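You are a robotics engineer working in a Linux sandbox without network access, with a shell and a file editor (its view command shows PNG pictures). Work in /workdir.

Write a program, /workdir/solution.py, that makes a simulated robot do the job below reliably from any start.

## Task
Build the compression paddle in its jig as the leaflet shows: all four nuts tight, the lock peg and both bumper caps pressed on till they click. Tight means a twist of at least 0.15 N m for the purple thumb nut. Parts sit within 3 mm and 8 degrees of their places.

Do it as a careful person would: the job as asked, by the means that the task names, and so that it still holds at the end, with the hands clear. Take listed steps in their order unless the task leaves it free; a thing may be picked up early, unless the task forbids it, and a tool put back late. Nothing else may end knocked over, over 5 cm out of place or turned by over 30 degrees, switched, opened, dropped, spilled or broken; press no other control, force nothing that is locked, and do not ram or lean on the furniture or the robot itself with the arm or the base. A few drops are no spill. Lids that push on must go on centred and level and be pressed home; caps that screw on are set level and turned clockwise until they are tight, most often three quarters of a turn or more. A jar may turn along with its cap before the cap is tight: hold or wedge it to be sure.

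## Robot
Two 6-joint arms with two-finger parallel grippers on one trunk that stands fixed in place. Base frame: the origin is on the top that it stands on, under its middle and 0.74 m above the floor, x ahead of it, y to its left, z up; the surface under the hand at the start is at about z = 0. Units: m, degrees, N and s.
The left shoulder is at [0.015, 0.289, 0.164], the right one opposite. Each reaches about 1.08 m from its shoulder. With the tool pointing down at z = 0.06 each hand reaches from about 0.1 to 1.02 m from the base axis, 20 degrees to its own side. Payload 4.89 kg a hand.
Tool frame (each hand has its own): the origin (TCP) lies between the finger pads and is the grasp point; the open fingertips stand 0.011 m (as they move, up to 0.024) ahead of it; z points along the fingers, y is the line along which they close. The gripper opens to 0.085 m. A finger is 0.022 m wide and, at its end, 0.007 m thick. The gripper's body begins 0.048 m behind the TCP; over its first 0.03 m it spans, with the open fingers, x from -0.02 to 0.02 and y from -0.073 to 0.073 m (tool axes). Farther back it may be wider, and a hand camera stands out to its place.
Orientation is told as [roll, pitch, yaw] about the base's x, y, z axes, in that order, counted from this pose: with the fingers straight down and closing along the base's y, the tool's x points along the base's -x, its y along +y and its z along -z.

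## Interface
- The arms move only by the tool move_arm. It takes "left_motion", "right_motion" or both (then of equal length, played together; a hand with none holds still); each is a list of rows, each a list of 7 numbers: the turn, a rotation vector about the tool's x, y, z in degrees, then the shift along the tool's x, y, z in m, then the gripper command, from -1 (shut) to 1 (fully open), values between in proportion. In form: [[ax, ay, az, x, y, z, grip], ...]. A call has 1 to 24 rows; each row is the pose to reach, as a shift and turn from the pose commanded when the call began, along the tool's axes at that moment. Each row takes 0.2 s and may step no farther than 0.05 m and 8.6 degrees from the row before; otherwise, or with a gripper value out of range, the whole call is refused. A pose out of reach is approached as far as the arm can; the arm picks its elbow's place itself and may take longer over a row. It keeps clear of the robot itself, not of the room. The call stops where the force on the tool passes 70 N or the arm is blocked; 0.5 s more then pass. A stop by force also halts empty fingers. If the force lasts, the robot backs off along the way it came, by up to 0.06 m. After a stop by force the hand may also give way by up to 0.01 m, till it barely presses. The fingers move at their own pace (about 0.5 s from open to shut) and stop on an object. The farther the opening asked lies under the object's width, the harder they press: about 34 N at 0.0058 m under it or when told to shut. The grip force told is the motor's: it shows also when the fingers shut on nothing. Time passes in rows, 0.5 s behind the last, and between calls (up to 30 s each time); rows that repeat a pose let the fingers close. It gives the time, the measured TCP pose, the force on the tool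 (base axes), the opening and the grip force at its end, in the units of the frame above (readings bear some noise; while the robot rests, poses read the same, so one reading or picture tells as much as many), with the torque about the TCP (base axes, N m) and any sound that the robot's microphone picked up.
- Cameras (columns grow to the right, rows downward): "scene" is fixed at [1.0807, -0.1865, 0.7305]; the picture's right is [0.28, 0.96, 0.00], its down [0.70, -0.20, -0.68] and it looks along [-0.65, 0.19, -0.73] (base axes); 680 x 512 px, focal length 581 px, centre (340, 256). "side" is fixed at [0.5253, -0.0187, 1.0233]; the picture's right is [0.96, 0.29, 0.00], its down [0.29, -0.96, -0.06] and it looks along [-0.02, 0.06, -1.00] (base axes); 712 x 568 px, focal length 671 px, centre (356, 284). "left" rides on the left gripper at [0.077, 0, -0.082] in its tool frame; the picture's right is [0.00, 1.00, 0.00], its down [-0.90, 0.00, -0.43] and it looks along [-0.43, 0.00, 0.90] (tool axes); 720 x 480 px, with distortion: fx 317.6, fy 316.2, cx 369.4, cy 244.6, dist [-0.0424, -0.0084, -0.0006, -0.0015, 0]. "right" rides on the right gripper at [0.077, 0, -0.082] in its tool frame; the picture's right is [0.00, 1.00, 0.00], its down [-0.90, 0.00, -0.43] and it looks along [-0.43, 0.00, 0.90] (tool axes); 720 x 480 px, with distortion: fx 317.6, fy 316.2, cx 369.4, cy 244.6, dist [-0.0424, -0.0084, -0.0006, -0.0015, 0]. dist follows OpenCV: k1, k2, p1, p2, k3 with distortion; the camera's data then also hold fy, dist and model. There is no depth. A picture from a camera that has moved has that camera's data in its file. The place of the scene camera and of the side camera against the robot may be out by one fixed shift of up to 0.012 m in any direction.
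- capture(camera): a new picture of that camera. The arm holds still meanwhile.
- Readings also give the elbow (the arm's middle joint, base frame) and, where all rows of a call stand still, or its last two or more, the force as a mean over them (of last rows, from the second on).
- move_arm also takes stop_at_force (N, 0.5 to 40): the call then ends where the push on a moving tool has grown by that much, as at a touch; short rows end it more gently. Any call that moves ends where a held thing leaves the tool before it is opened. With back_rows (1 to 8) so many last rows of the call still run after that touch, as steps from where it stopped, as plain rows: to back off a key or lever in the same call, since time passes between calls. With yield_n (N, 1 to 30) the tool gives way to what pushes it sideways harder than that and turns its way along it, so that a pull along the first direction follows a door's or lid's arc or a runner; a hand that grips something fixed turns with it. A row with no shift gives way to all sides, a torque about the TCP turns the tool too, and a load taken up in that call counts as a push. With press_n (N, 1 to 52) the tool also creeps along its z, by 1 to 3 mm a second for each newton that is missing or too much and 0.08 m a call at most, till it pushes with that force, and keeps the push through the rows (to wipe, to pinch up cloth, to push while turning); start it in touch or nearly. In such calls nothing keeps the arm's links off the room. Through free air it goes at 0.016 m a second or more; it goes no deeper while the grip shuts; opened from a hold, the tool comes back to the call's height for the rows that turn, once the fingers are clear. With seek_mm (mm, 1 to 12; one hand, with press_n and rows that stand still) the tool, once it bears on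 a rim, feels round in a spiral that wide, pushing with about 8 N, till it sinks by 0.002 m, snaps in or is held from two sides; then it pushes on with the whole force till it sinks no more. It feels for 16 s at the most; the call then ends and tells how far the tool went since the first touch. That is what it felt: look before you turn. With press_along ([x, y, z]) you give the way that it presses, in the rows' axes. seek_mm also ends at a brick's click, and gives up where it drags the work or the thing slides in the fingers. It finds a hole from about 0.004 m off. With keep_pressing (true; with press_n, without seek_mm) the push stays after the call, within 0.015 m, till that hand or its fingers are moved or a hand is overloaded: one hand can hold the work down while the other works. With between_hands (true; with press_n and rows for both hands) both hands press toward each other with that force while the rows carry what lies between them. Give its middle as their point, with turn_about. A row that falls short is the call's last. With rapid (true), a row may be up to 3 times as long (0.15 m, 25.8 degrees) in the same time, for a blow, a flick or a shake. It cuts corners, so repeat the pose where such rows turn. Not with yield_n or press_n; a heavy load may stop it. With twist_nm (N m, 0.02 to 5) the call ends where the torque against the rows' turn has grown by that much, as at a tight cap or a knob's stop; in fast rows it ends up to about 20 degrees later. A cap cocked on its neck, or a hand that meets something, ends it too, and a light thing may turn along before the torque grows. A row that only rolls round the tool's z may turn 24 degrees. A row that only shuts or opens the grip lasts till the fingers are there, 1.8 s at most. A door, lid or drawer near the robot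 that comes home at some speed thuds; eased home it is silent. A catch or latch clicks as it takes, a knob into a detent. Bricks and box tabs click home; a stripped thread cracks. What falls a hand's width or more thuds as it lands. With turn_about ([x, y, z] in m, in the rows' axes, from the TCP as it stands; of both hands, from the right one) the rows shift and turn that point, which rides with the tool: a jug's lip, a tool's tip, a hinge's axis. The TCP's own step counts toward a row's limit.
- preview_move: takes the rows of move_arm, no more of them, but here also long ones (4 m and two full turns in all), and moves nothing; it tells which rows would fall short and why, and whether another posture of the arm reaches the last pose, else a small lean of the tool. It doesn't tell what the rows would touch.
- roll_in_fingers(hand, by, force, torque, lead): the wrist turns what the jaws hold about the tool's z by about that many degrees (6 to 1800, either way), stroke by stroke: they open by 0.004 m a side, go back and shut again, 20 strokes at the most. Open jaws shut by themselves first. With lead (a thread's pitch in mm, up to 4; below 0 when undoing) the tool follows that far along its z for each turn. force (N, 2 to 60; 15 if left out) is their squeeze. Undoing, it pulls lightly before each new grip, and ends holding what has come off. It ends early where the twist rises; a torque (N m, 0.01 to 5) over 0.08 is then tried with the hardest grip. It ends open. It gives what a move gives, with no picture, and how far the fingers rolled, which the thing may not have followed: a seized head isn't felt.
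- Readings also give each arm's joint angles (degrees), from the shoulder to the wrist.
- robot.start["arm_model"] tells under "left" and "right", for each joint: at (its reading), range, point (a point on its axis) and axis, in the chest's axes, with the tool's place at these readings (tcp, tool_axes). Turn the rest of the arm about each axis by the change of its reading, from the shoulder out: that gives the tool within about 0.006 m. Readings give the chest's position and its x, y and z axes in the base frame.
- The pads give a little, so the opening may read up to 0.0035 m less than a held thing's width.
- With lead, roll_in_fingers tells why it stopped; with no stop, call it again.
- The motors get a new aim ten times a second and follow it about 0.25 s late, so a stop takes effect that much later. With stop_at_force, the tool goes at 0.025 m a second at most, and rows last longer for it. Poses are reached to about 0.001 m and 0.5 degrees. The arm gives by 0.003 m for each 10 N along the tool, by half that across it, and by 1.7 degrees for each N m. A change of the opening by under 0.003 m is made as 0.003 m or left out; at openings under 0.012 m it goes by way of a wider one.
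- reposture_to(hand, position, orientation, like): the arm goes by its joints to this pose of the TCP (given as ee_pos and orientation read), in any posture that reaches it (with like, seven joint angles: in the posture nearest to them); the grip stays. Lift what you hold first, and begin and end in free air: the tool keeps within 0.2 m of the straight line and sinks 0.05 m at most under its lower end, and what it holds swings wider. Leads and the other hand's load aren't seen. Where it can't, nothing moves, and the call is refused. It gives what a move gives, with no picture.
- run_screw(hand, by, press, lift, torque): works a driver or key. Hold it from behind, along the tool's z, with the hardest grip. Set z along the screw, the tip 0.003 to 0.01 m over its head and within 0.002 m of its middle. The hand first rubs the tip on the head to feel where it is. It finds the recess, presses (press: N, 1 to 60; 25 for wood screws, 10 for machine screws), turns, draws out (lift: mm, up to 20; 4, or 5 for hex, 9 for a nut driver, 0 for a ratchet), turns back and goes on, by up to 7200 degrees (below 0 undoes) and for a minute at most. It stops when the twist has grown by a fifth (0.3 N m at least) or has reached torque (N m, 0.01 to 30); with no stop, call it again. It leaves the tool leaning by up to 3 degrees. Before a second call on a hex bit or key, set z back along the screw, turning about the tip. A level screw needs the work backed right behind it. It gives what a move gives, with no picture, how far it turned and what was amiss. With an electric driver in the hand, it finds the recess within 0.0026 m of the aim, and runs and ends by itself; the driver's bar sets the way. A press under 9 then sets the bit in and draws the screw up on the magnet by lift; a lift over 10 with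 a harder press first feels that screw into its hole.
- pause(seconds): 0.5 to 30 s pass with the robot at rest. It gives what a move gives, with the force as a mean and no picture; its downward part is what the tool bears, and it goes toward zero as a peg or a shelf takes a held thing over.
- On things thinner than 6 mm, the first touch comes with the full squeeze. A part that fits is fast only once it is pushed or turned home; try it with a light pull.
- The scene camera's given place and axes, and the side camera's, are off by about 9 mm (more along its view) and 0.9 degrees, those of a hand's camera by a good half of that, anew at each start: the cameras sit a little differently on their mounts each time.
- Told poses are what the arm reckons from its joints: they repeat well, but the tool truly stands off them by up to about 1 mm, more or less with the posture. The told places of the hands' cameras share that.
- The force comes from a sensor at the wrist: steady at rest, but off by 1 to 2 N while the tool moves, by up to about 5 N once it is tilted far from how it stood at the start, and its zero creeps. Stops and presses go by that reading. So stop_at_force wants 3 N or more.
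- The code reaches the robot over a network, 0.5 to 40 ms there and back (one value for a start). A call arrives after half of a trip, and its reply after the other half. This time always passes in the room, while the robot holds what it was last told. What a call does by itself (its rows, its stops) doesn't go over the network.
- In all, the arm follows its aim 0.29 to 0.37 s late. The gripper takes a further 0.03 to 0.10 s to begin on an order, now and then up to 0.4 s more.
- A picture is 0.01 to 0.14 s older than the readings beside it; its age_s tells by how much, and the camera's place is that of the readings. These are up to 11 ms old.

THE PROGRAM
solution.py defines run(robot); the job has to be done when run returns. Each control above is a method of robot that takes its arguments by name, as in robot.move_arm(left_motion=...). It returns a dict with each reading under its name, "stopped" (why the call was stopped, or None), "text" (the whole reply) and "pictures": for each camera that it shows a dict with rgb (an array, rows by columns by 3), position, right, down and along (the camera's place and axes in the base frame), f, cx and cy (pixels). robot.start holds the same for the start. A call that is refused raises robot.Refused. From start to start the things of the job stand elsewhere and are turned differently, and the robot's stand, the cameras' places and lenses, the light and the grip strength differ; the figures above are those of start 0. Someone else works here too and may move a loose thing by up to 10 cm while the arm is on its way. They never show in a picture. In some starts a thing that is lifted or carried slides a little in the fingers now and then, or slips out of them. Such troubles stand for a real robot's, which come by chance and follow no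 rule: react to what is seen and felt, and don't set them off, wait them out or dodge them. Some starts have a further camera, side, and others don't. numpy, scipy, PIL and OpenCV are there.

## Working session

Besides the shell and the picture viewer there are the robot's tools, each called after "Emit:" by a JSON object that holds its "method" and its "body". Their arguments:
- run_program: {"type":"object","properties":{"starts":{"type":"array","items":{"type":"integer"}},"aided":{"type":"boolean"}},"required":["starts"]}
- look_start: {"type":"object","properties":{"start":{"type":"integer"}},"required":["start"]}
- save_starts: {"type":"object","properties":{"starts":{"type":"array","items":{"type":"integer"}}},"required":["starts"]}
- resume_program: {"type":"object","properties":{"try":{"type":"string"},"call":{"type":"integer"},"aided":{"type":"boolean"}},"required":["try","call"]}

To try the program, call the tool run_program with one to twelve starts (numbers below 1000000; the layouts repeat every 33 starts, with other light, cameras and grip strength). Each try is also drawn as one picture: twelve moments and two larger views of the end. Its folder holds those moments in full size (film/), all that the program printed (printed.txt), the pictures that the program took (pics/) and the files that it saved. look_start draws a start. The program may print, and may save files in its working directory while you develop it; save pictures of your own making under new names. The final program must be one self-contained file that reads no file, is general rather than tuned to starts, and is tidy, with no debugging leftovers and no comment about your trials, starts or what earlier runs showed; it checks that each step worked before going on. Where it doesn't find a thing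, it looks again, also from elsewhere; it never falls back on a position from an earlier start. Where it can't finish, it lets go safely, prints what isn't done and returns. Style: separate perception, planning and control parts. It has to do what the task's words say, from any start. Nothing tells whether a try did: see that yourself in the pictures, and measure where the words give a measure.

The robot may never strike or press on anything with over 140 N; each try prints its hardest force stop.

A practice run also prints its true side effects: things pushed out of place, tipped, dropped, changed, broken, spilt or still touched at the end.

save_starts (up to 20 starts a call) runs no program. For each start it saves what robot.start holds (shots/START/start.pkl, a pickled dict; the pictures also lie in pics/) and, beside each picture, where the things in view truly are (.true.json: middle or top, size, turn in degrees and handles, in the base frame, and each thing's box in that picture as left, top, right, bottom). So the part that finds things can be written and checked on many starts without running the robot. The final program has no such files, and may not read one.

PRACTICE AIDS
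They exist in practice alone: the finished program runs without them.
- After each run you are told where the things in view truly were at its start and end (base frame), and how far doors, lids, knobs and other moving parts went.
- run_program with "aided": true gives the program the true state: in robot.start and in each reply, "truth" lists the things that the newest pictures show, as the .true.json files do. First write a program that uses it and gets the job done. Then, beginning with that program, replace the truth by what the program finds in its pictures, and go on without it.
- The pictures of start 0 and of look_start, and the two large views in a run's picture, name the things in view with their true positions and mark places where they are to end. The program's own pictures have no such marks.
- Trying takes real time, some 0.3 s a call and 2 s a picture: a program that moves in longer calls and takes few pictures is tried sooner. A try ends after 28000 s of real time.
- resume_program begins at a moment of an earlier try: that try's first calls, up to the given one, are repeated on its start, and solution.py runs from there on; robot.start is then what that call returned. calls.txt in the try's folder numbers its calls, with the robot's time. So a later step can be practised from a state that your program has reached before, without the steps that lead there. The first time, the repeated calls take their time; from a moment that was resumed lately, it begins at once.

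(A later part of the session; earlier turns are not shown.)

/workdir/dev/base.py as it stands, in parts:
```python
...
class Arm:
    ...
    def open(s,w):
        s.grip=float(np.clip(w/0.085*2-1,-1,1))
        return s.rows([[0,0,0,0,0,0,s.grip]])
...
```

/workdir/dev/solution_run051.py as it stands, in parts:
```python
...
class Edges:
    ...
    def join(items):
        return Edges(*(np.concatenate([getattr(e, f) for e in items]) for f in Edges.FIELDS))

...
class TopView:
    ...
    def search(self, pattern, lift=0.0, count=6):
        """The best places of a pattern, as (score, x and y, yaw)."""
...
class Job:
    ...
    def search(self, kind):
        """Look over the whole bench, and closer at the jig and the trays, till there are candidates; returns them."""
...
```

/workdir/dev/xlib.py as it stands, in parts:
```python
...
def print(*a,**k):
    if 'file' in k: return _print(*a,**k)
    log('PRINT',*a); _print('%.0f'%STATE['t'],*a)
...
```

View /workdir/runs/051_start4033/film.png

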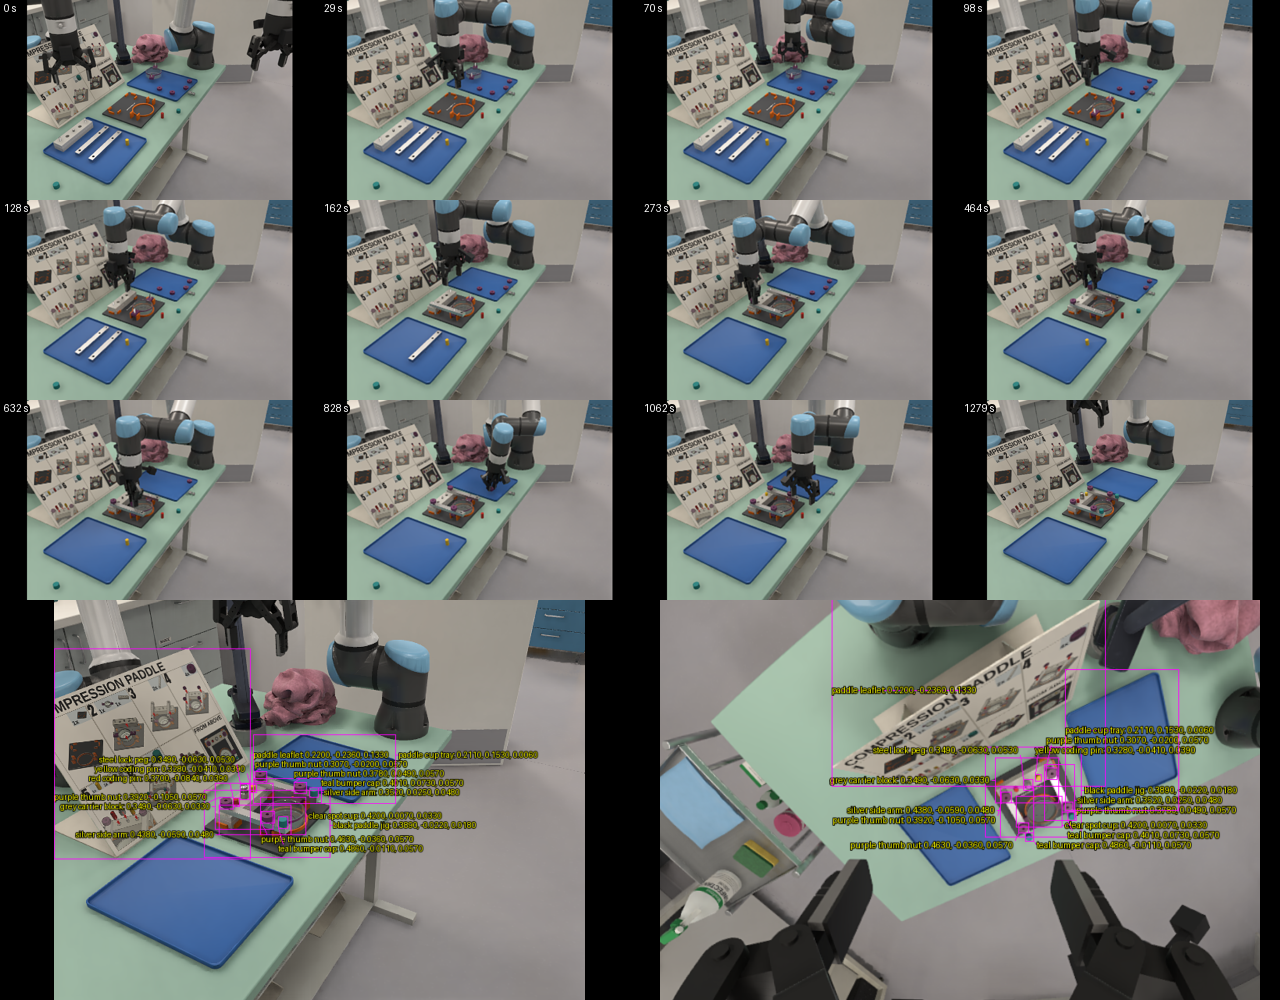

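```bash
cd /workdir && cat src/h_control.py; awk '{printf "%s:%s:%s  ", $1,$2,$4} NR%8==0{print ""}' runs/051_start4033/calls.txt; cat dev/x.sh; ls runs/051_start4033/pics | head -5; ls runs/051_start4033/pics | wc -l
```

```text
# ---------------------------------------------------------------------------
# Control: one hand
# ---------------------------------------------------------------------------
ROW_SHIFT, ROW_TURN, ROWS_PER_CALL = 0.04, 7.5, 24
TOUCH_FORCE, FEEL_FORCE = 6.0, 9.0
OVERSHOOT = 6 * MM


def fingers_down(position, yaw):
    return Pose(position, turn(UP, yaw) @ FINGERS_DOWN)


class Hand:
    """Moves one arm. `pose` is where the tool is, `aim` where it was last told to be."""

    def __init__(self, robot, side):
        self.robot, self.side = robot, side
        self.arm, self.lens = Linkage(robot.start, side), Lens()
        self.clicks = self.rolled = 0
        self.read(robot.start)
        self.aim, self.grip = self.pose, self.opening

    def read(self, reply):
        def told(name):
            return np.array(reply[f"{self.side}_{name}"], float)

        axes = Rotation.from_euler("xyz", told("orientation"), degrees=True).as_matrix() @ FINGERS_DOWN
        self.pose, self.opening = Pose(told("ee_pos"), axes), float(told("grip_width"))
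        self.squeezes = told("grip_force") > 8
        self.clicks += bool(re.search("heard:.*(snap|click)", reply.get("text", "")))
        return reply

    def play(self, poses, **options):
        """One call through the given poses; tells whether it ran to its end."""
        command = float(np.clip(2 * self.grip / FULL_OPENING - 1, -1, 1))
        steps = [self.aim.inverse() @ pose for pose in poses]
        rows = [[*Rotation.from_matrix(s.R).as_rotvec(degrees=True).tolist(), *s.p.tolist(), command] for s in steps]
        reply = self.read(self.robot.move_arm(**{self.side + "_motion": rows}, **options))
        stopped = reply["stopped"] or "out of reach" in reply["text"]
        lag = np.r_[self.pose.p - poses[-1].p, Rotation.from_matrix(self.pose.R @ poses[-1].R.T).as_rotvec()]
        if stopped or not self.is_at(poses[-1]):
            self.aim = self.pose
        else:
            self.aim = poses[-1].nudged(0.4 * lag) if np.linalg.norm(steps[-1].p) > 0.02 else poses[-1]
        return not stopped

    def is_at(self, pose):
        return np.linalg.norm(self.pose.p - pose.p) < 2 * MM and self.pose.angle_to(pose) < 2

    def follow(self, *goals, pace=ROW_SHIFT, **options):
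        """Go in straight lines through the goals; tells whether the last one was reached."""
        for way in (goals, goals[-1:]):
            poses = [self.aim]
            for goal in way:
                if np.linalg.norm(goal.p - poses[-1].p) > 0.01 * MM or goal.angle_to(poses[-1]) > 0.01:
                    poses += self.arm.line(poses[-1], goal, pace, ROW_TURN) + [goal] * (1 if goal is goals[-1] else 2)
            for first in range(1, len(poses), ROWS_PER_CALL):
                if not self.play(poses[first:first + ROWS_PER_CALL], **options):
                    return False
            if self.is_at(goals[-1]) or options or np.linalg.norm(self.pose.p - goals[-1].p) > 0.02:
                break
        return self.is_at(goals[-1])

    def approach(self, goal):
        """Go straight to the goal unless something is touched on the way."""
        return self.follow(goal, pace=0.005, stop_at_force=TOUCH_FORCE)

    def lower(self, goal, slow_from):
        """Go down to a touch that is expected at the goal; tells how much higher the tool has stopped."""
        if self.approach(goal.raised(slow_from)):
            self.follow(goal.raised(-OVERSHOOT), pace=0.002, stop_at_force=TOUCH_FORCE)
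        return self.pose.p[2] - goal.p[2]

    def feel_in(self, goal):
        """Feel round on the rim that the load bears on till it sinks; tells how much higher than the goal it ends."""
        self.play([self.aim] * 2, press_n=FEEL_FORCE, seek_mm=2.5)
        self.aim = self.pose
        return self.pose.p[2] - goal.p[2]

    def lift(self, height):
        self.follow(self.aim.raised(height), pace=0.015)

        self.grip = opening
        self.play([self.aim])

    def close_on(self, width, squeeze):
        """Close the fingers to less than the width; tells whether they then hold a thing that wide."""
        for _ in range(2):
            self.set_grip(width - squeeze)
            if self.squeezes and abs(self.opening + 1 * MM - width) < 3.5 * MM:
                return True
        return False

    def press(self, force, direction):
        self.play([self.aim] * 5, press_n=force, press_along=(direction @ self.aim.R).tolist())

    def screw(self, degrees, torque, pitch):
        """Turn a nut clockwise in the fingers; tells whether the twist reached the torque."""
        reply = self.read(self.robot.roll_in_fingers(hand=self.side, by=degrees, force=15, torque=torque, lead=pitch))
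        self.aim, self.grip = self.pose, self.opening
        self.rolled += reply["fingers rolled"]
        return "twist" in (reply["stopped"] or "")

    def unfold(self):
        """Bring a wrist that is flipped over into the usual posture."""
        if self.arm.flipped:
            self.follow(self.pose.at_height(0.45))
            self.arm.flipped = False
            goal = self.arm.pose(self.pose.p + 0.1 * X_AXIS, -UP, 0)
            like = [float(angle) for angle in self.arm.posture(goal.p, -UP).joints(0)]
            self.read(self.robot.reposture_to(hand=self.side, position=goal.p.tolist(),
                                              orientation=[0, 0, goal.yaw + 180], like=like))
            self.aim = self.pose

    def links(self):
        """Capsules round the arm and its hand as they stand."""
        hand = self.pose.at([0, 0, -0.12]), self.pose.p, 0.06
        return self.arm.posture(self.pose.p, self.pose.R[:, 2]).links() + [hand]

    def look(self):
        picture = self.robot.capture(camera=self.side)["pictures"][self.side]
        return View(picture, self.pose, self.opening, self.lens)
1:4.0:move_arm  2:8.3:move_arm  3:8.4:capture  4:12.5:move_arm  5:12.5:capture  6:15.2:move_arm  7:15.3:capture  8:19.4:move_arm  
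9:19.4:capture  10:23.5:move_arm  11:23.6:capture  12:28.7:move_arm  13:28.7:capture  14:31.0:move_arm  15:31.1:capture  16:33.4:move_arm  
17:33.4:capture  18:35.8:move_arm  19:35.8:capture  20:38.1:move_arm  21:38.2:capture  22:40.5:move_arm  23:40.6:capture  24:42.9:move_arm  
25:42.9:capture  26:63.1:move_arm  27:63.1:capture  28:69.8:move_arm  29:69.8:capture  30:73.6:move_arm  31:76.9:move_arm  32:78.0:move_arm  
33:79.7:move_arm  34:85.7:move_arm  35:87.2:move_arm  36:87.3:capture  37:88.8:move_arm  38:91.2:move_arm  39:92.3:move_arm  40:94.0:move_arm  
41:95.3:move_arm  42:95.4:capture  43:98.3:move_arm  44:98.4:capture  45:100.9:move_arm  46:100.9:capture  47:107.0:move_arm  48:107.0:capture  
49:111.3:move_arm  50:114.6:move_arm  51:116.3:move_arm  52:118.2:move_arm  53:120.9:move_arm  54:121.0:capture  55:122.5:move_arm  56:125.2:move_arm  
57:126.3:move_arm  58:128.0:move_arm  59:129.3:move_arm  60:129.3:capture  61:132.3:move_arm  62:132.3:capture  63:134.9:move_arm  64:134.9:capture  
65:140.3:move_arm  66:140.3:capture  67:143.3:move_arm  68:146.6:move_arm  69:147.7:move_arm  70:149.4:move_arm  71:152.9:move_arm  72:152.9:capture  
73:154.6:move_arm  74:158.1:move_arm  75:159.2:move_arm  76:160.9:move_arm  77:162.2:move_arm  78:162.3:capture  79:165.4:move_arm  80:165.5:capture  
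81:168.4:move_arm  82:168.5:capture  83:173.5:move_arm  84:173.5:capture  85:176.4:move_arm  86:179.7:move_arm  87:180.8:move_arm  88:182.5:move_arm  
89:187.4:move_arm  90:187.4:capture  91:189.0:move_arm  92:192.5:move_arm  93:193.6:move_arm  94:195.3:move_arm  95:196.6:move_arm  96:196.7:capture  
97:199.8:move_arm  98:199.9:capture  99:203.8:move_arm  100:203.8:capture  101:208.0:move_arm  102:208.1:capture  103:210.3:move_arm  104:213.6:move_arm  
105:214.7:move_arm  106:216.6:move_arm  107:219.4:move_arm  108:219.4:capture  109:221.0:move_arm  110:222.8:move_arm  111:273.0:roll_in_fingers  112:322.3:roll_in_fingers  
113:374.8:roll_in_fingers  114:387.1:roll_in_fingers  115:389.0:move_arm  116:390.5:move_arm  117:390.6:capture  118:393.6:move_arm  119:393.6:capture  120:397.5:move_arm  
121:397.5:capture  122:402.1:move_arm  123:402.1:capture  124:404.5:move_arm  125:407.8:move_arm  126:408.9:move_arm  127:410.6:move_arm  128:413.0:move_arm  
129:413.0:capture  130:414.6:move_arm  131:416.3:move_arm  132:464.4:roll_in_fingers  133:515.4:roll_in_fingers  134:566.6:roll_in_fingers  135:578.5:roll_in_fingers  136:580.2:move_arm  
137:581.8:move_arm  138:581.8:capture  139:584.8:move_arm  140:584.8:capture  141:589.5:move_arm  142:589.5:capture  143:593.8:move_arm  144:593.9:capture  
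145:596.4:move_arm  146:599.7:move_arm  147:601.4:move_arm  148:603.1:move_arm  149:604.6:move_arm  150:606.5:move_arm  151:608.1:move_arm  152:609.2:move_arm  
153:610.9:move_arm  154:614.5:move_arm  155:614.5:capture  156:619.1:move_arm  157:619.2:capture  158:621.3:move_arm  159:624.6:move_arm  160:626.3:move_arm  
161:628.0:move_arm  162:632.1:move_arm  163:632.2:capture  164:633.7:move_arm  165:635.5:move_arm  166:683.9:roll_in_fingers  167:734.2:roll_in_fingers  168:785.1:roll_in_fingers  
169:797.6:roll_in_fingers  170:799.3:move_arm  171:800.7:move_arm  172:800.7:capture  173:803.7:move_arm  174:803.7:capture  175:808.7:move_arm  176:808.7:capture  
177:813.0:move_arm  178:813.0:capture  179:815.3:move_arm  180:818.6:move_arm  181:820.3:move_arm  182:822.2:move_arm  183:824.1:move_arm  184:826.0:move_arm  
185:827.6:move_arm  186:828.7:move_arm  187:830.6:move_arm  188:834.2:move_arm  189:834.2:capture  190:838.5:move_arm  191:838.5:capture  192:840.8:move_arm  
193:844.1:move_arm  194:845.8:move_arm  195:847.8:move_arm  196:852.1:move_arm  197:852.2:capture  198:853.7:move_arm  199:855.4:move_arm  200:905.4:roll_in_fingers  
201:956.3:roll_in_fingers  202:1007.3:roll_in_fingers  203:1008.4:move_arm  204:1020.6:roll_in_fingers  205:1022.3:move_arm  206:1023.6:move_arm  207:1023.6:capture  208:1026.6:move_arm  
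209:1026.7:capture  210:1030.2:move_arm  211:1030.2:capture  212:1034.1:move_arm  213:1034.2:capture  214:1035.9:move_arm  215:1039.2:move_arm  216:1040.9:move_arm  
217:1042.6:move_arm  218:1047.0:move_arm  219:1047.0:capture  220:1048.6:move_arm  221:1051.3:move_arm  222:1052.4:move_arm  223:1054.3:move_arm  224:1055.6:move_arm  
225:1055.7:capture  226:1058.7:move_arm  227:1058.7:capture  228:1062.2:move_arm  229:1062.2:capture  230:1066.3:move_arm  231:1066.4:capture  232:1068.3:move_arm  
233:1071.6:move_arm  234:1072.7:move_arm  235:1074.4:move_arm  236:1078.0:move_arm  237:1078.0:capture  238:1079.6:move_arm  239:1082.3:move_arm  240:1083.4:move_arm  
241:1085.1:move_arm  242:1086.4:move_arm  243:1086.5:capture  244:1089.5:move_arm  245:1089.5:capture  246:1092.7:move_arm  247:1092.7:capture  248:1098.5:move_arm  
249:1098.6:capture  250:1100.5:move_arm  251:1103.8:move_arm  252:1104.9:move_arm  253:1106.6:move_arm  254:1112.2:move_arm  255:1114.1:move_arm  256:1115.5:move_arm  
257:1116.6:move_arm  258:1118.3:move_arm  259:1122.6:move_arm  260:1122.6:capture  261:1126.7:move_arm  262:1126.8:capture  263:1128.5:move_arm  264:1131.8:move_arm  
265:1132.9:move_arm  266:1134.6:move_arm  267:1138.5:move_arm  268:1138.6:capture  269:1140.1:move_arm  270:1141.9:move_arm  271:1142.9:move_arm  272:1144.6:move_arm  
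273:1145.8:move_arm  274:1147.5:move_arm  275:1149.4:move_arm  276:1151.1:move_arm  277:1152.8:move_arm  278:1154.5:move_arm  279:1156.2:move_arm  280:1157.3:move_arm  
281:1158.6:move_arm  282:1160.0:move_arm  283:1160.0:capture  284:1163.0:move_arm  285:1163.0:capture  286:1166.6:move_arm  287:1166.7:capture  288:1170.0:move_arm  
289:1170.1:capture  290:1171.5:move_arm  291:1174.8:move_arm  292:1176.5:move_arm  293:1178.2:move_arm  294:1181.7:move_arm  295:1181.7:capture  296:1183.3:move_arm  
297:1185.7:move_arm  298:1186.8:move_arm  299:1188.5:move_arm  300:1189.6:move_arm  301:1192.1:move_arm  302:1194.0:move_arm  303:1195.7:move_arm  304:1197.4:move_arm  
305:1199.1:move_arm  306:1200.8:move_arm  307:1201.9:move_arm  308:1203.4:move_arm  309:1203.5:capture  310:1206.4:move_arm  311:1206.5:capture  312:1210.8:move_arm  
313:1210.9:capture  314:1215.2:move_arm  315:1215.3:capture  316:1216.8:move_arm  317:1220.1:move_arm  318:1221.9:move_arm  319:1223.5:move_arm  320:1225.9:move_arm  
321:1228.0:move_arm  322:1229.9:move_arm  323:1231.0:move_arm  324:1232.7:move_arm  325:1236.2:move_arm  326:1236.3:capture  327:1239.6:move_arm  328:1239.7:capture  
329:1241.1:move_arm  330:1244.4:move_arm  331:1246.1:move_arm  332:1248.0:move_arm  333:1252.6:move_arm  334:1252.6:capture  335:1254.2:move_arm  336:1256.5:move_arm  
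337:1257.6:move_arm  338:1259.3:move_arm  339:1260.4:move_arm  340:1262.9:move_arm  341:1264.7:move_arm  342:1266.4:move_arm  343:1268.1:move_arm  344:1269.8:move_arm  
345:1270.9:move_arm  346:1272.4:move_arm  347:1272.5:capture  348:1275.7:move_arm  349:1275.7:capture  350:1278.7:move_arm  #!/bin/bash
cat /workdir/src/*.py /workdir/dev/xlib.py "$1" > /workdir/solution.py; python3 -c "compile(open('/workdir/solution.py').read(),'s','exec')"
000_left.json
000_left.png
000_right.json
000_right.png
000_scene.json
178
```

```bash
cd /workdir && cat dev/xlib*.py 2>/dev/null | head -80; cat dev/none.py; ls dev | head -80
```

```text
# ======== dev logging ========
import pickle,time,os,traceback
np.set_printoptions(precision=1,suppress=True,linewidth=200)
LOG=open('log.txt','w'); SHOTS=[]; STATE={'t':0,'job':None,'truth':None,'fit':Fit(None,0,1)}
def log(*a): print('%6.1f'%STATE['t'],*a,file=LOG,flush=True)
def brief(r): return ' '.join(l for l in r['text'].split('\n') if not l.startswith(('clock','left_','right_','chest','left joints','right joints'))).replace("the force on the tool changed by as much as was asked; the commanded pose now lies on the row's line, as far along as the tool got",'TOUCH')[:300]
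_read=Hand.read
def read(self,reply):
    _read(self,reply); STATE['t']=reply.get('clock',STATE['t']); self.force=np.array(reply[self.side+'_force']); self.moment=np.array(reply[self.side+'_moment']); self.squeeze=reply[self.side+'_grip_force']
    b=brief(reply) if reply is not self.robot.start else ''
    if b.strip(): log('   ~',self.side,self.pose.p*1000,'F',self.force,'M',np.round(self.moment*100),'w%.1f g%.0f'%(self.opening*1000,self.squeeze),b)
    return reply
Hand.read=read
def look(self):
    r=self.robot.capture(camera=self.side); pic=r['pictures'][self.side]; STATE['truth']=r.get('truth')
    who='/'.join(f.name for f in traceback.extract_stack()[-7:-1] if f.name not in('w','do','run','_run','<module>','<listcomp>'))
    n=len(SHOTS); SHOTS.append(dict(pic={k:v for k,v in pic.items() if k!='rgb'},p=self.pose.p,R=self.pose.R,opening=self.opening,truth=r.get('truth'),who=who,t=STATE['t'],mount=(self.lens.mount.p,self.lens.mount.R),gain=self.lens.gain))
    cv2.imwrite('v%03d.png'%n,pic['rgb'][...,::-1]); pickle.dump(SHOTS,open('shots.pkl','wb')); log('  look',n,who)
    return View(pic,self.pose,self.opening,self.lens)
Hand.look=look
NAME={'cup':'spot cup','block':'block','side arm':'side arm','nut':'nut','cap':'cap','red pin':'red','yellow pin':'yellow','lock peg':'peg','jig':'jig'}
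def vs(p):
    l=[t for t in STATE['truth'] or [] if NAME[p.kind.name] in t['name']]
    s='%s %s t%.0f q%.2f'%(p.kind.name,p.centre*1000,p.pose.tilt,p.quality)
    if not l: return s
    t=min(l,key=lambda t:flat_distance(t['centre'],p.centre))
    return s+' | true-est %s z%.1f tilt %s'%((np.array(t['centre'])-p.centre)[:2]*1000,(t['foot_top_z'][0]-p.bottom)*1000,t['tilt'])
def wrap_(owner,name,after=None,before=None):
    f=getattr(owner,name) if isinstance(owner,type) else owner[name]
    def w(*a,**k):
        if before: before(*a,**k)
        r=f(*a,**k)
        if after: after(r,*a,**k)
        return r
    setattr(owner,name,w) if isinstance(owner,type) else owner.__setitem__(name,w)
_print=print
def print(*a,**k):
    if 'file' in k: return _print(*a,**k)
    log('PRINT',*a); _print('%.0f'%STATE['t'],*a)
def dump(job,name): pickle.dump(dict(mount=(job.hand.lens.mount.p,job.hand.lens.mount.R),gain=job.hand.lens.gain,leaflet=(job.bench.leaflet.p,job.bench.leaflet.R),table=job.bench.table,trays=[(t.p,t.R) for t in job.bench.trays],clutter=job.bench.clutter,
    loose=[(p.kind.name,p.pose.p,p.pose.R,p.quality) for p in job.bench.loose],built={n:(p.kind.name,p.pose.p,p.pose.R) for n,p in job.bench.built.items()},aim=(job.hand.aim.p,job.hand.aim.R),calls=STATE.get('calls',0)),open('state_%s.pkl'%name.replace(' ','_'),'wb'))
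wrap_(Job,'do',before=lambda j,s,*a:(log('STEP',s.name,'loose',len(j.bench.loose),'call',STATE.get('calls')),dump(j,s.name)))
wrap_(Job,'pick',before=lambda j,g:log(' pick',vs(g.part),'yaw%.0f tilt%d h%.1f s%.1f open%.0f tip%d roll%.0f'%(g.yaw,g.tilt,g.height,g.shift,g.opening*1000,g.tip,j.hand.arm.roll(g.tool))),after=lambda r,j,g:log(' held w%.1f g%.0f'%(j.hand.opening*1000,j.hand.squeeze)))
wrap_(Job,'set_down',before=lambda j,g:log(' set_down at',g.p*1000,'tilt %.0f'%g.tilt))
wrap_(Hand,'lower',after=lambda r,h,g,s:log('  lowered, off goal',(h.pose.p-g.p)*1000,'F',h.force))
wrap_(Hand,'press',after=lambda r,h,f,d:log('  press',f,h.pose.p*1000,'F',h.force,'clicks',h.clicks))
def true_in_tool(view,kind,pose):
    p=Part(kind,view.tool@pose); l=[t for t in STATE['truth'] or [] if NAME[kind.name] in t['name']]
    if not l: return ''
    t=min(l,key=lambda t:flat_distance(t['centre'],p.centre)); d=np.array(t['centre'])-p.centre; d[2]=t['foot_top_z'][0]-p.bottom
    return '%s tilt %s'%(d@view.tool.R*1000,t['tilt'])
wrap_(globals(),'fit_pose',after=lambda r,*a,**k:STATE.__setitem__('fit',r))
def _rf0(b,name,*a,**k): STATE['old']=b.built[name].pose
def _rf(ok,b,name,*a,**k):
    r=STATE['fit']; log('  refit' if ok else '  REFIT FAILED',name,'d',(r.pose.p-STATE['old'].p)*1000,'%.1f deg share %.2f n%d'%(wrap(r.pose.yaw-STATE['old'].yaw),r.share,r.agreeing),vs(b.built[name]).split('|')[-1] if STATE['truth'] else '')
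wrap_(Bench,'refit',before=_rf0,after=_rf)
def _fj(r,b,views,screens=()):
    log('  JIG MOVED' if r else '  jig','share %.2f n%d'%(STATE['fit'].share,STATE['fit'].agreeing),('in tool '+true_in_tool(views[0],STATE['job'].load.kind,STATE['job'].load.pose)) if screens and STATE['truth'] else '')
wrap_(Bench,'follow_jig',after=_fj)
def _sh0(b,part,*a): STATE['old']=part.centre
wrap_(Bench,'sharpen',before=_sh0,after=lambda r,b,part,*a:log('  sharpen',r,'d',(part.centre-STATE['old'])*1000,'share %.2f n%d'%(STATE['fit'].share,STATE['fit'].agreeing)))
wrap_(Bench,'recognise',after=lambda r,b,p,v:log('  recognised',vs(r) if r else 'NONE for '+vs(p)))
wrap_(globals(),'calibrate',after=lambda r,v,*a:log('calibrated share %.2f n%d views %d mount'%(r.share,r.agreeing,len(v)),(v[0].lens.mount.p-Lens.NOMINAL.p)*1000))
wrap_(Job,'prepare',after=lambda r,j:log('prepared',[p.kind.name[:4]+('%.2f'%p.quality if p.kind is PEG else '') for p in j.bench.loose]))
wrap_(Job,'__init__',after=lambda r,j,*a:STATE.__setitem__('job',j))

class Counting:
    def __init__(s,robot,start=None): s.r=robot; s.Refused=robot.Refused; s.start=start or robot.start
    def __getattr__(s,n):
        f=getattr(s.r,n)
        def w(**k):
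            r=f(**k); STATE['calls']=STATE.get('calls',0)+1; return r
        return w
def restore(robot,folder,name):
    """Job as it was before the named step of an earlier try."""
    d=pickle.load(open('/workdir/runs/%s/state_%s.pkl'%(folder,name.replace(' ','_')),'rb')); st=pickle.load(open('/workdir/runs/%s/start.pkl'%folder,'rb'))
    pickle.dump(st,open('start.pkl','wb')); STATE['calls']=d['calls']; r=Counting(robot,st); job=Job(r); rep=r.pause(seconds=0.5); job.hand.read(rep); job.idle.read(rep)
    job.hand.arm.flipped=False; job.hand.aim=Pose(*d['aim']); job.hand.grip=FULL_OPENING; job.idle.aim=job.idle.pose
base.py
cam.py
colstat.py
dims.pkl
dims.py
e1.py
e10.py
e11.py
e12.py
e13.py
e2.py
e20.py
e21.py
e22.py
e23.py
e24.py
e25.py
e26.py
e27.py
e28.py
e29.py
e3.py
e30.py
e31.py
e4.py
e5.py
e6.py
e7.py
e8.py
e9.py
lib.py
m.png
m2.png
mont.py
none.py
ortho.py
pegx.py
reach.py
reach2.py
solution_run051.py
src_ctx10
src_ctx9
src_run27
sub.py
t1.py
t_cal.py
t_cap.py
t_cnt.py
t_cnt2.py
t_cup.py
t_cup2.py
t_det2.py
t_det3.py
t_detect.py
t_dims.py
t_heap.py
t_jig.py
t_jig2.py
t_mv.py
t_none.py
t_nut.py
t_park.py
t_peg.py
t_peg2.py
t_peg3.py
t_peg4.py
t_ph.py
t_plan.py
t_prev.py
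t_remap.py
t_replay.py
t_ring.py
t_roll.py
t_round.py
t_s2.py
t_seat.py
t_self.py
t_self2.py
t_self3.py
t_shear.py
```

```bash
cd /workdir; cat > solution.py <<'EOF'
def run(robot):
    print(robot.start["text"])
EOF
awk '{printf "%s:%s:%s  ", $1,$2,substr($4,1,4)} NR%10==0{print ""}' runs/051_start4042/calls.txt | head -14; ls runs/051_start4042/pics | grep png | tr '\n' ' ' | cut -c1-900
```

```text
1:3.5:move  2:7.7:move  3:7.7:capt  4:11.8:move  5:11.8:capt  6:14.5:move  7:14.5:capt  8:18.0:move  9:18.1:capt  10:22.2:move  
11:22.2:capt  12:27.0:move  13:27.0:capt  14:29.4:move  15:29.4:capt  16:31.7:move  17:31.7:capt  18:34.0:move  19:34.1:capt  20:36.4:move  
21:36.4:capt  22:38.8:move  23:38.8:capt  24:41.1:move  25:41.1:capt  26:60.4:move  27:60.4:capt  28:66.9:move  29:66.9:capt  30:71.5:move  
31:74.8:move  32:76.1:move  33:77.8:move  34:83.9:move  35:85.8:move  36:85.8:capt  37:87.3:move  38:89.3:move  39:90.4:move  40:91.5:move  
41:91.5:capt  42:93.0:move  43:94.8:move  44:95.9:move  45:97.0:move  46:97.0:capt  47:98.5:move  48:100.5:move  49:101.6:move  50:107.3:move  
51:109.8:move  52:111.9:move  53:113.2:move  54:114.2:move  55:116.0:move  56:121.0:move  57:121.0:capt  58:129.4:move  59:129.4:capt  60:133.5:move  
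61:136.8:move  62:138.1:move  63:139.8:move  64:145.7:move  65:147.8:move  66:147.8:capt  67:149.3:move  68:150.6:move  69:151.7:move  70:152.8:move  
71:152.8:capt  72:154.4:move  73:155.7:move  74:156.8:move  75:157.9:move  76:157.9:capt  77:159.4:move  78:160.8:move  79:161.9:move  80:167.8:move  
81:170.3:move  82:172.2:move  83:173.2:move  84:174.9:move  85:178.0:move  86:178.0:capt  87:184.1:move  88:184.1:capt  89:188.3:move  90:191.6:move  
91:192.9:move  92:194.6:move  93:197.3:move  94:198.6:move  95:199.9:move  96:199.9:capt  97:202.9:move  98:202.9:capt  99:209.7:move  100:212.6:move  
101:212.6:capt  102:216.7:move  103:216.7:capt  104:219.4:move  105:219.4:capt  106:223.6:move  107:223.6:capt  108:227.7:move  109:227.7:capt  110:245.1:move  
111:245.2:capt  112:251.9:move  113:251.9:capt  114:256.1:move  115:259.4:move  116:260.5:move  117:262.2:move  118:265.6:move  119:265.7:capt  120:267.2:move  
121:269.4:move  122:270.4:move  123:272.3:move  124:273.7:move  125:273.7:capt  126:276.7:move  127:276.7:capt  128:279.4:move  129:279.4:capt  130:285.4:move  
131:285.4:capt  132:289.4:move  133:292.7:move  134:293.8:move  135:295.4:move  136:298.4:move  137:298.4:capt  138:300.0:move  139:302.6:move  140:303.7:move  
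000_left.png 000_right.png 000_scene.png 000_side.png 004_left.png 006_left.png 009_left.png 011_left.png 014_left.png 016_left.png 019_left.png 021_left.png 023_left.png 026_left.png 028_left.png 030_left.png 033_left.png 036_left.png 045_left.png 051_left.png 057_left.png 072_left.png 075_left.png 084_left.png 089_left.png 095_left.png 107_left.png 109_left.png 119_left.png 121_left.png 125_left.png 127_left.png 129_left.png 132_left.png 134_left.png 137_left.png 139_left.png 146_left.png 153_left.png 155_left.png 157_left.png 159_left.png 166_left.png 173_left.png 175_left.png 177_left.png 179_left.png 186_left.png 192_left.png 195_left.png 197_left.png 199_left.png 206_left.png 212_left.png 214_left.png 216_left.png 219_left.png 225_left.png 237_left.png 239_left.png 241_left.png 243_left.png 246_left.png 248_left.png 250_left.png 264_left.png 266_left.png 272_left.png 285_left.png 2
```

View /workdir/runs/051_start4042/film.png

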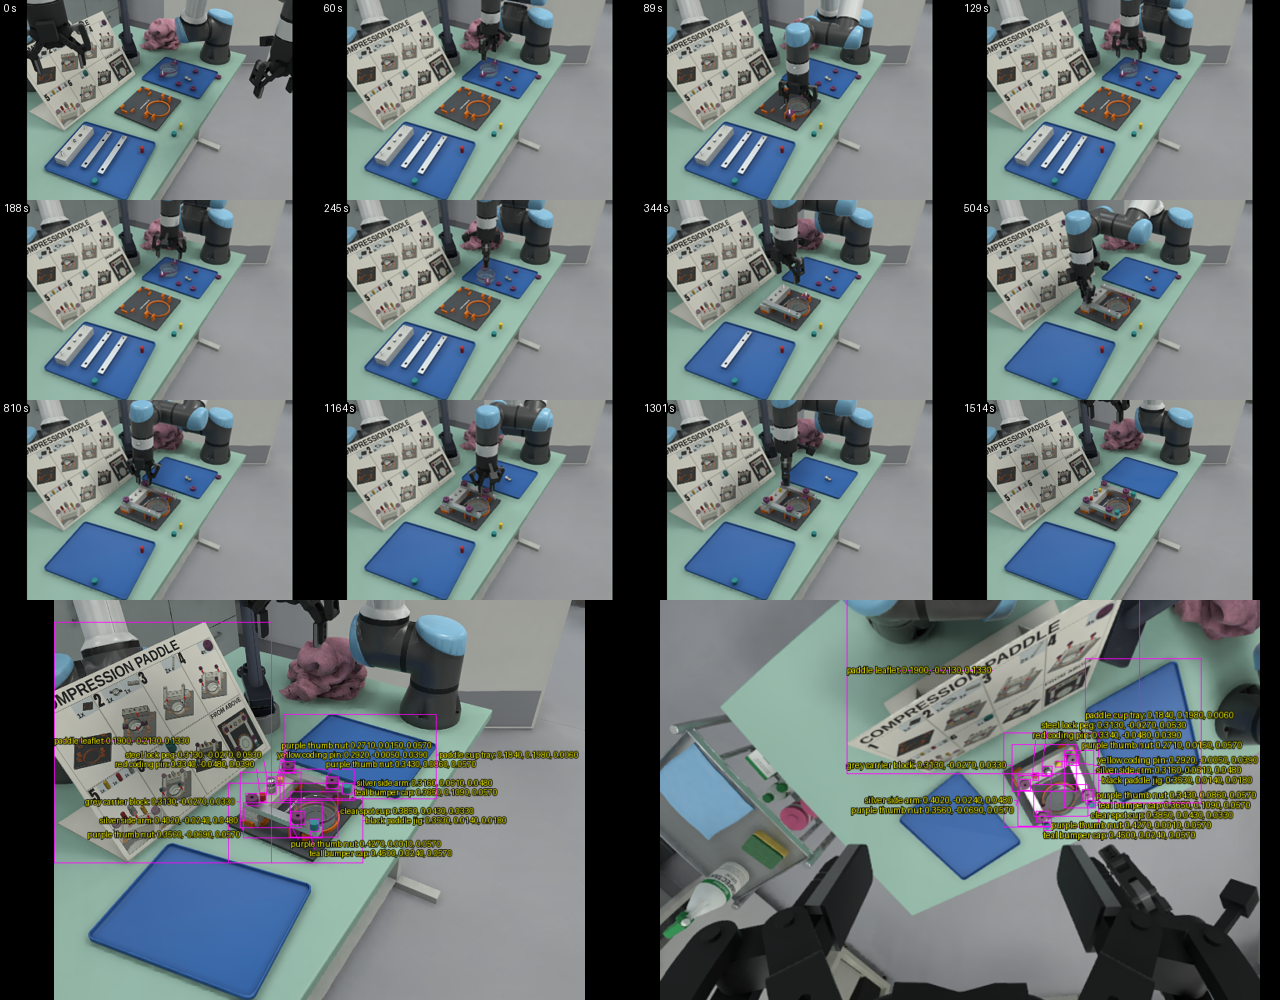

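Emit:
{"method": "resume_program", "body": {"try": "051_start4033", "call": 202}}

```text
start 4033: the program ran to its end; ended at 1007 s after 0 calls; force stops 0; side effects: none; picture: runs/052_start4033/film.png
truly, at the start (base frame, m): black paddle jig middle [0.389, -0.021, 0.018], turned 135.0 degrees; grey carrier block middle [0.503, -0.26, 0.027], turned 135.0 degrees; clear spot cup middle [0.128, 0.131, 0.027], turned 156.0 degrees; silver side arm middle [0.544, -0.199, 0.014], turned -135.0 degrees; red coding pin middle [0.477, 0.073, 0.012], turned -72.0 degrees; silver side arm middle [0.585, -0.158, 0.014], turned -135.0 degrees; yellow coding pin middle [0.595, -0.088, 0.016], turned -6.0 degrees; purple thumb nut middle [0.273, 0.12, 0.011], turned 131.0 degrees; purple thumb nut middle [0.246, 0.279, 0.011], turned -12.0 degrees; purple thumb nut middle [0.324, 0.165, 0.011], turned 131.0 degrees; purple thumb nut middle [0.301, 0.24, 0.011], turned -70.0 degrees; teal bumper cap middle [0.709, -0.315, 0.007], turned -142.0 degrees; teal bumper cap middle [0.459, 0.147, 0.007], turned -66.0 degrees; steel lock peg middle [0.351, 0.249, 0.009], turned 122.0 degrees; paddle arm tray middle [0.573, -0.191, 0.006], turned 135.0 degrees; paddle leaflet middle [0.22, -0.236, 0.133], turned 134.0 degrees
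truly, at the end (base frame, m): black paddle jig middle [0.389, -0.022, 0.018], turned 135.0 degrees; grey carrier block middle [0.349, -0.062, 0.033], turned 135.0 degrees; clear spot cup middle [0.421, 0.007, 0.033], turned -45.0 degrees; silver side arm middle [0.438, -0.059, 0.048], turned 134.0 degrees; red coding pin middle [0.477, 0.073, 0.012], turned -72.0 degrees; silver side arm middle [0.353, 0.026, 0.048], turned 134.0 degrees; yellow coding pin middle [0.595, -0.088, 0.016], turned -6.0 degrees; purple thumb nut middle [0.392, -0.105, 0.057], turned 102.0 degrees; purple thumb nut middle [0.379, 0.05, 0.057], turned 113.0 degrees; purple thumb nut middle [0.307, -0.02, 0.057], turned 83.0 degrees; purple thumb nut middle [0.463, -0.036, 0.057], turned -25.0 degrees; teal bumper cap middle [0.709, -0.315, 0.007], turned -142.0 degrees; teal bumper cap middle [0.459, 0.147, 0.007], turned -66.0 degrees; steel lock peg middle [0.351, 0.249, 0.009], turned 122.0 degrees; paddle cup tray middle [0.211, 0.153, 0.006], turned 131.0 degrees; paddle arm tray middle [0.573, -0.191, 0.006], turned 135.0 degrees
clock: 1007.3
left_ee_pos: [0.3784, 0.0501, 0.0742]
left_orientation: [0.1, -0.5, -45.2]
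left_force: [-1.1, -0.2, 0.1]
left_mean force: [-0.82, 0.26, 0.22]
left_moment: [0.02, -0.17, 0.06]
left_grip_width: 0.0339
left_grip_force: 0.0
left_joint angles: [33.4, 10.8, 0.0, 122.0, 133.2, 90.0, -11.9]
left_elbow: [0.1221, 0.3702, 0.582]
right_ee_pos: [0.2409, -0.2368, 0.5595]
right_orientation: [0.1, 0.0, 14.2]
right_force: [-0.1, 0.1, -0.7]
right_mean force: [-0.29, -0.16, -0.7]
right_moment: [-0.02, -0.01, -0.01]
right_grip_width: 0.0851
right_grip_force: 0.0
right_joint angles: [13.9, -25.1, 0.0, 75.0, 49.9, 89.9, -0.3]
right_elbow: [-0.1169, -0.4561, 0.549]
chest position: [-0.0, 0.0001, 0.1642]
chest axes: [[1.0, 0.0, 0.0], [0.0, 1.0, 0.0], [0.0, 0.0, 1.0]]
fingers rolled: 720.0
strokes: 6
```

```bash
cd /workdir && cp dev/solution_run051.py solution.py && cat src/*.py | cmp - solution.py && echo restored; grep -h -A1 -E "fingers rolled" runs/049_start3018/log.txt | cut -c1-220 | head -24; grep -l -i -E "passes|70 N|overload" runs/0*/log.txt 2>/dev/null | head; grep -h -i -E "70 N|overload|passed" runs/0*/log.txt 2>/dev/null | cut -c1-260 | head
```

```text
restored
 316.3    ~ left [ 344.6 -162.    80.7] F [-0.1 -0.9  1.2] M [12.  0.  0.] w34.4 g0 fingers rolled: 720.0 strokes: 6
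 367.3    ~ left [ 344.5 -161.5   79. ] F [-0.3 -0.8  0.6] M [12. -3. -1.] w34.4 g0 fingers rolled: 720.0 strokes: 6
 418.9    ~ left [ 345.3 -161.9   76.8] F [ 0.3 -0.4  0.7] M [ 5.  5. -1.] w34.4 g0 fingers rolled: 720.0 strokes: 6
 430.4    ~ left [ 344.9 -161.9   76.7] F [ 0.1 -0.3  0.3] M [ 4.  4. -1.] w34.4 g0 fingers rolled: 1.0 strokes: 2 stopped: the twist at the wrist rose to the torque asked for
 433.6   look 40 secure/inspect/look_at
--
 509.7    ~ left [270.5 -65.7  80.5] F [ 0.6 -1.   0.5] M [15.  9. -1.] w34.4 g0 fingers rolled: 720.0 strokes: 6
 559.1    ~ left [270.6 -65.9  78.9] F [-0.2 -0.5  0.1] M [ 7. -2.  0.] w34.4 g0 fingers rolled: 720.0 strokes: 6
 610.4    ~ left [271.  -66.5  76.8] F [ 0.3 -0.2  0.5] M [0. 6. 1.] w34.4 g0 fingers rolled: 720.0 strokes: 6
 622.5    ~ left [270.8 -66.5  76.7] F [-0.3 -0.1  0.5] M [ 2. -4.  0.] w34.4 g0 fingers rolled: 0.0 strokes: 2 stopped: the twist at the wrist rose to the torque asked for
 625.8   look 45 secure/inspect/look_at
--
 734.6    ~ left [ 422.7 -101.1   80.8] F [ 0.2 -0.1  1.1] M [-1.  5.  2.] w34.4 g0 fingers rolled: 720.0 strokes: 5
 785.2    ~ left [ 424.4 -102.1   78.6] F [0.9 0.3 0.4] M [-6. 15.  0.] w34.4 g0 fingers rolled: 720.0 strokes: 5
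 836.1    ~ left [ 423.9 -102.3   77.2] F [ 1.1 -0.2  0.4] M [ 0. 17.  0.] w34.4 g0 fingers rolled: 720.0 strokes: 5
 855.9    ~ left [ 423.7 -101.8   77.1] F [ 0.3 -0.5  0.6] M [5. 5. 1.] w34.4 g0 fingers rolled: 8.0 strokes: 2 stopped: the twist at the wrist rose to the torque asked for
 858.9   look 54 secure/inspect/look_at
--
 951.1    ~ left [350.1  -5.4  81.1] F [ 0.9 -0.4  0.5] M [ 4. 16. -1.] w35.1 g0 fingers rolled: 720.0 strokes: 5
1000.8    ~ left [350.5  -6.3  79. ] F [ 0.7 -1.1 -0.3] M [14. 12.  1.] w35.1 g0 fingers rolled: 720.0 strokes: 5
1050.4    ~ left [351.   -6.5  76.5] F [ 0.7 -0.4 -0.4] M [ 5. 13.  0.] w34.4 g0 fingers rolled: 720.0 strokes: 5
1069.5    ~ left [350.9  -6.4  76.5] F [ 1.  -0.4 -0.2] M [ 4. 17.  0.] w34.4 g0 fingers rolled: 0.0 strokes: 2 stopped: the twist at the wrist rose to the torque asked for
1072.7   look 61 secure/inspect/look_at
runs/014_start5/log.txt
runs/014_start7/log.txt
runs/022_start15/log.txt
runs/022_start19/log.txt
runs/022_start6/log.txt
runs/022_start8/log.txt
runs/023_start8/log.txt
runs/024_start103/log.txt
runs/024_start104/log.txt
runs/024_start108/log.txt
 981.3   in hand: d [-1.3 -0.1  1.5] ang 3.8 share 0.70 n30 TRUE in tool [-0.2 -0.4 -1. ] tilt 1
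1016.4   in hand: d [-0.3  0.1  0.4] ang 0.0 share 0.70 n33 TRUE in tool [ 1.8 -0.6 -3.3] tilt 0
 248.8   in hand: d [-0.  0.  0.] ang 0.0 share 0.70 n76 TRUE in tool [-0.3  0.4  0.3] tilt 0
 647.4   in hand: d [ 0.  0. -0.] ang 0.1 share 0.70 n81 TRUE in tool [-0.5 -0.4  0.2] tilt 0
 176.2   refit cup d [ 0.3  0.3 -0. ] 0.2 deg share 0.70 n87  true-est [-0.6  0.2] z-0.0 tilt 0
 826.2   refit cup d [ 0.  -0.1 -0. ] -0.0 deg share 0.70 n80  true-est [ 0.1 -0.2] z0.0 tilt 0
1152.0   sharpen True d [0.6 0.4 0. ] share 0.70 n138
 768.4   sharpen True d [0.3 0.2 0. ] share 0.70 n220
1328.5   sharpen True d [-0. -0. -0.] share 0.70 n139
1176.6   sharpen True d [ 0. -0. -0.] share 0.70 n139
```

```bash
cd /workdir
cat > solution.py <<'EOF'
def run(robot):
    def show(r):
        print(" | ".join(l for l in r["text"].split("\n") if not l.startswith(("right", "chest", "left_joint", "left_elbow"))))
    show(robot.start)
    if robot.start["clock"] < 900:
        for _ in range(3):
            show(robot.roll_in_fingers(hand="left", by=720, force=15, torque=0.25, lead=1.0))
EOF
```

```text
(no output)
```

Emit:
{"method": "resume_program", "body": {"try": "051_start4033", "call": 199}}

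```text
start 4033: the program ran to its end; ended at 1007 s after 3 calls; force stops 0; side effects: none; picture: runs/053_start4033/film.png
truly, at the start (base frame, m): black paddle jig middle [0.389, -0.021, 0.018], turned 135.0 degrees; grey carrier block middle [0.503, -0.26, 0.027], turned 135.0 degrees; clear spot cup middle [0.128, 0.131, 0.027], turned 156.0 degrees; silver side arm middle [0.544, -0.199, 0.014], turned -135.0 degrees; red coding pin middle [0.477, 0.073, 0.012], turned -72.0 degrees; silver side arm middle [0.585, -0.158, 0.014], turned -135.0 degrees; yellow coding pin middle [0.595, -0.088, 0.016], turned -6.0 degrees; purple thumb nut middle [0.273, 0.12, 0.011], turned 131.0 degrees; purple thumb nut middle [0.246, 0.279, 0.011], turned -12.0 degrees; purple thumb nut middle [0.324, 0.165, 0.011], turned 131.0 degrees; purple thumb nut middle [0.301, 0.24, 0.011], turned -70.0 degrees; teal bumper cap middle [0.709, -0.315, 0.007], turned -142.0 degrees; teal bumper cap middle [0.459, 0.147, 0.007], turned -66.0 degrees; steel lock peg middle [0.351, 0.249, 0.009], turned 122.0 degrees; paddle arm tray middle [0.573, -0.191, 0.006], turned 135.0 degrees; paddle leaflet middle [0.22, -0.236, 0.133], turned 134.0 degrees
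truly, at the end (base frame, m): black paddle jig middle [0.389, -0.022, 0.018], turned 135.0 degrees; grey carrier block middle [0.348, -0.062, 0.033], turned 135.0 degrees; clear spot cup middle [0.42, 0.008, 0.033], turned -45.0 degrees; silver side arm middle [0.437, -0.058, 0.048], turned 134.0 degrees; red coding pin middle [0.477, 0.073, 0.012], turned -72.0 degrees; silver side arm middle [0.351, 0.026, 0.048], turned 135.0 degrees; yellow coding pin middle [0.595, -0.088, 0.016], turned -6.0 degrees; purple thumb nut middle [0.391, -0.104, 0.057], turned 102.0 degrees; purple thumb nut middle [0.377, 0.05, 0.057], turned 113.0 degrees; purple thumb nut middle [0.306, -0.02, 0.057], turned 83.0 degrees; purple thumb nut middle [0.462, -0.035, 0.057], turned -25.0 degrees; teal bumper cap middle [0.709, -0.315, 0.007], turned -142.0 degrees; teal bumper cap middle [0.459, 0.147, 0.007], turned -66.0 degrees; steel lock peg middle [0.351, 0.249, 0.009], turned 122.0 degrees; paddle cup tray middle [0.211, 0.153, 0.006], turned 131.0 degrees; paddle arm tray middle [0.573, -0.191, 0.006], turned 135.0 degrees
clock: 855.4 | left_ee_pos: [0.3765, 0.0515, 0.0818] | left_orientation: [0.0, 0.0, -44.9] | left_force: [-0.7, 1.3, 0.7] | left_moment: [-0.12, -0.16, 0.07] | left_grip_width: 0.0224 | left_grip_force: 20.9 | left joints allow a turn about the tool's z of: [160.0, -180.0] | stopped in row 5 (left hand): the force on the tool changed by as much as was asked; the commanded pose now lies on the row's line, as far along as the tool got
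clock: 905.4 | left_ee_pos: [0.3775, 0.0505, 0.0807] | left_orientation: [0.5, -0.2, -45.3] | left_force: [-0.3, 0.2, 0.3] | left_mean force: [-0.33, 0.36, 0.34] | left_moment: [-0.02, -0.06, 0.06] | left_grip_width: 0.0344 | left_grip_force: 0.0 | fingers rolled: 720.0 | strokes: 6
clock: 956.3 | left_ee_pos: [0.3774, 0.0504, 0.0783] | left_orientation: [0.9, -0.3, -44.9] | left_force: [-0.7, 0.4, 0.3] | left_mean force: [-0.65, -0.35, 0.48] | left_moment: [-0.08, -0.12, 0.06] | left_grip_width: 0.0344 | left_grip_force: 0.0 | fingers rolled: 720.0 | strokes: 6
clock: 1007.3 | left_ee_pos: [0.3779, 0.0506, 0.0759] | left_orientation: [0.7, -0.3, -44.5] | left_force: [-0.8, -0.1, 0.4] | left_mean force: [-0.58, 0.26, 0.34] | left_moment: [0.0, -0.13, 0.06] | left_grip_width: 0.0339 | left_grip_force: 0.0 | fingers rolled: 720.0 | strokes: 6
```

```bash
cd /workdir && cp dev/solution_run051.py solution.py; grep -h -o -E "stopped[^~]*" runs/0*/log.txt | sed -E 's/[0-9]+(\.[0-9]+)?/N/g' | cut -c1-170 | sort | uniq -c | sort -rn | head -20; echo; python3 - <<'EOF'
import glob,re,numpy as np
out=[]
for f in sorted(glob.glob('runs/0[34]*/log.txt')):
    for l in open(f):
        m=re.search(r'~ left \[.*?\] F \[(.*?)\]',l)
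        if m:
            F=np.linalg.norm([float(x) for x in m.group(1).split()])
            if F>35: out.append((F,f,l[:230].rstrip()))
for o in sorted(out,reverse=True)[:12]: print('%.0f'%o[0],o[1],o[2])
EOF
```

```text
   1436 stopped in row N (left hand): TOUCH
    244 stopped: the twist at the wrist rose to the torque asked for
     42 stopped in row N (left hand): it sank and bears again, or is held from two sides; the commanded pose is now the measured one
     26 stopped: the jaws are shut, and hold nothing
     20 stopped in row N (left hand): the held thing left the tool; the commanded pose is now the measured one
      7 stopped in row N (left hand): the force on the tool passed its limit at N N (the readings are from after the stop); the commanded pose is now the measured one
      2 stopped': 'None', 'text': 'left hand would fall short: row N, N, N (row N: joint N at its end (N is at the shoulder); short by N m and N degrees; another posture of the a
      1 stopped: the grip shut on nothing
      1 stopped': 'None', 'text': 'left hand would fall short: row N, N (row N: joint N at its end (N is at the shoulder); short by N m and N degrees; another posture of the arm 

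225 runs/046_start1040/log.txt 1108.8    ~ left [310.1 141.9  62. ] F [ 28.  -35.2 220.6] M [ 866. 1348.  180.] w72.5 g0 the left wrist leant on something, up to 422 N hardest press of base, trunk or arm so far: 291 N stops so far: 1, the hardest at 385 N stopp
154 runs/044_start1040/log.txt 1108.0    ~ left [223.9 151.4 122. ] F [  93.6  -60.5 -106.1] M [-453. -939.  115.] w68.0 g0 the left wrist leant on something, up to 212 N stops so far: 1, the hardest at 494 N stopped in row 4 (left hand): the force on the tool
60 runs/035_start1040/log.txt 1108.1    ~ left [243.2 147.8  58.7] F [ 39.7 -45.1  -2.6] M [-34. -74. 328.] w81.9 g0 stops so far: 1, the hardest at 196 N stopped in row 4 (left hand): the force on the tool passed its limit at 196 N (the readings are from afte
```

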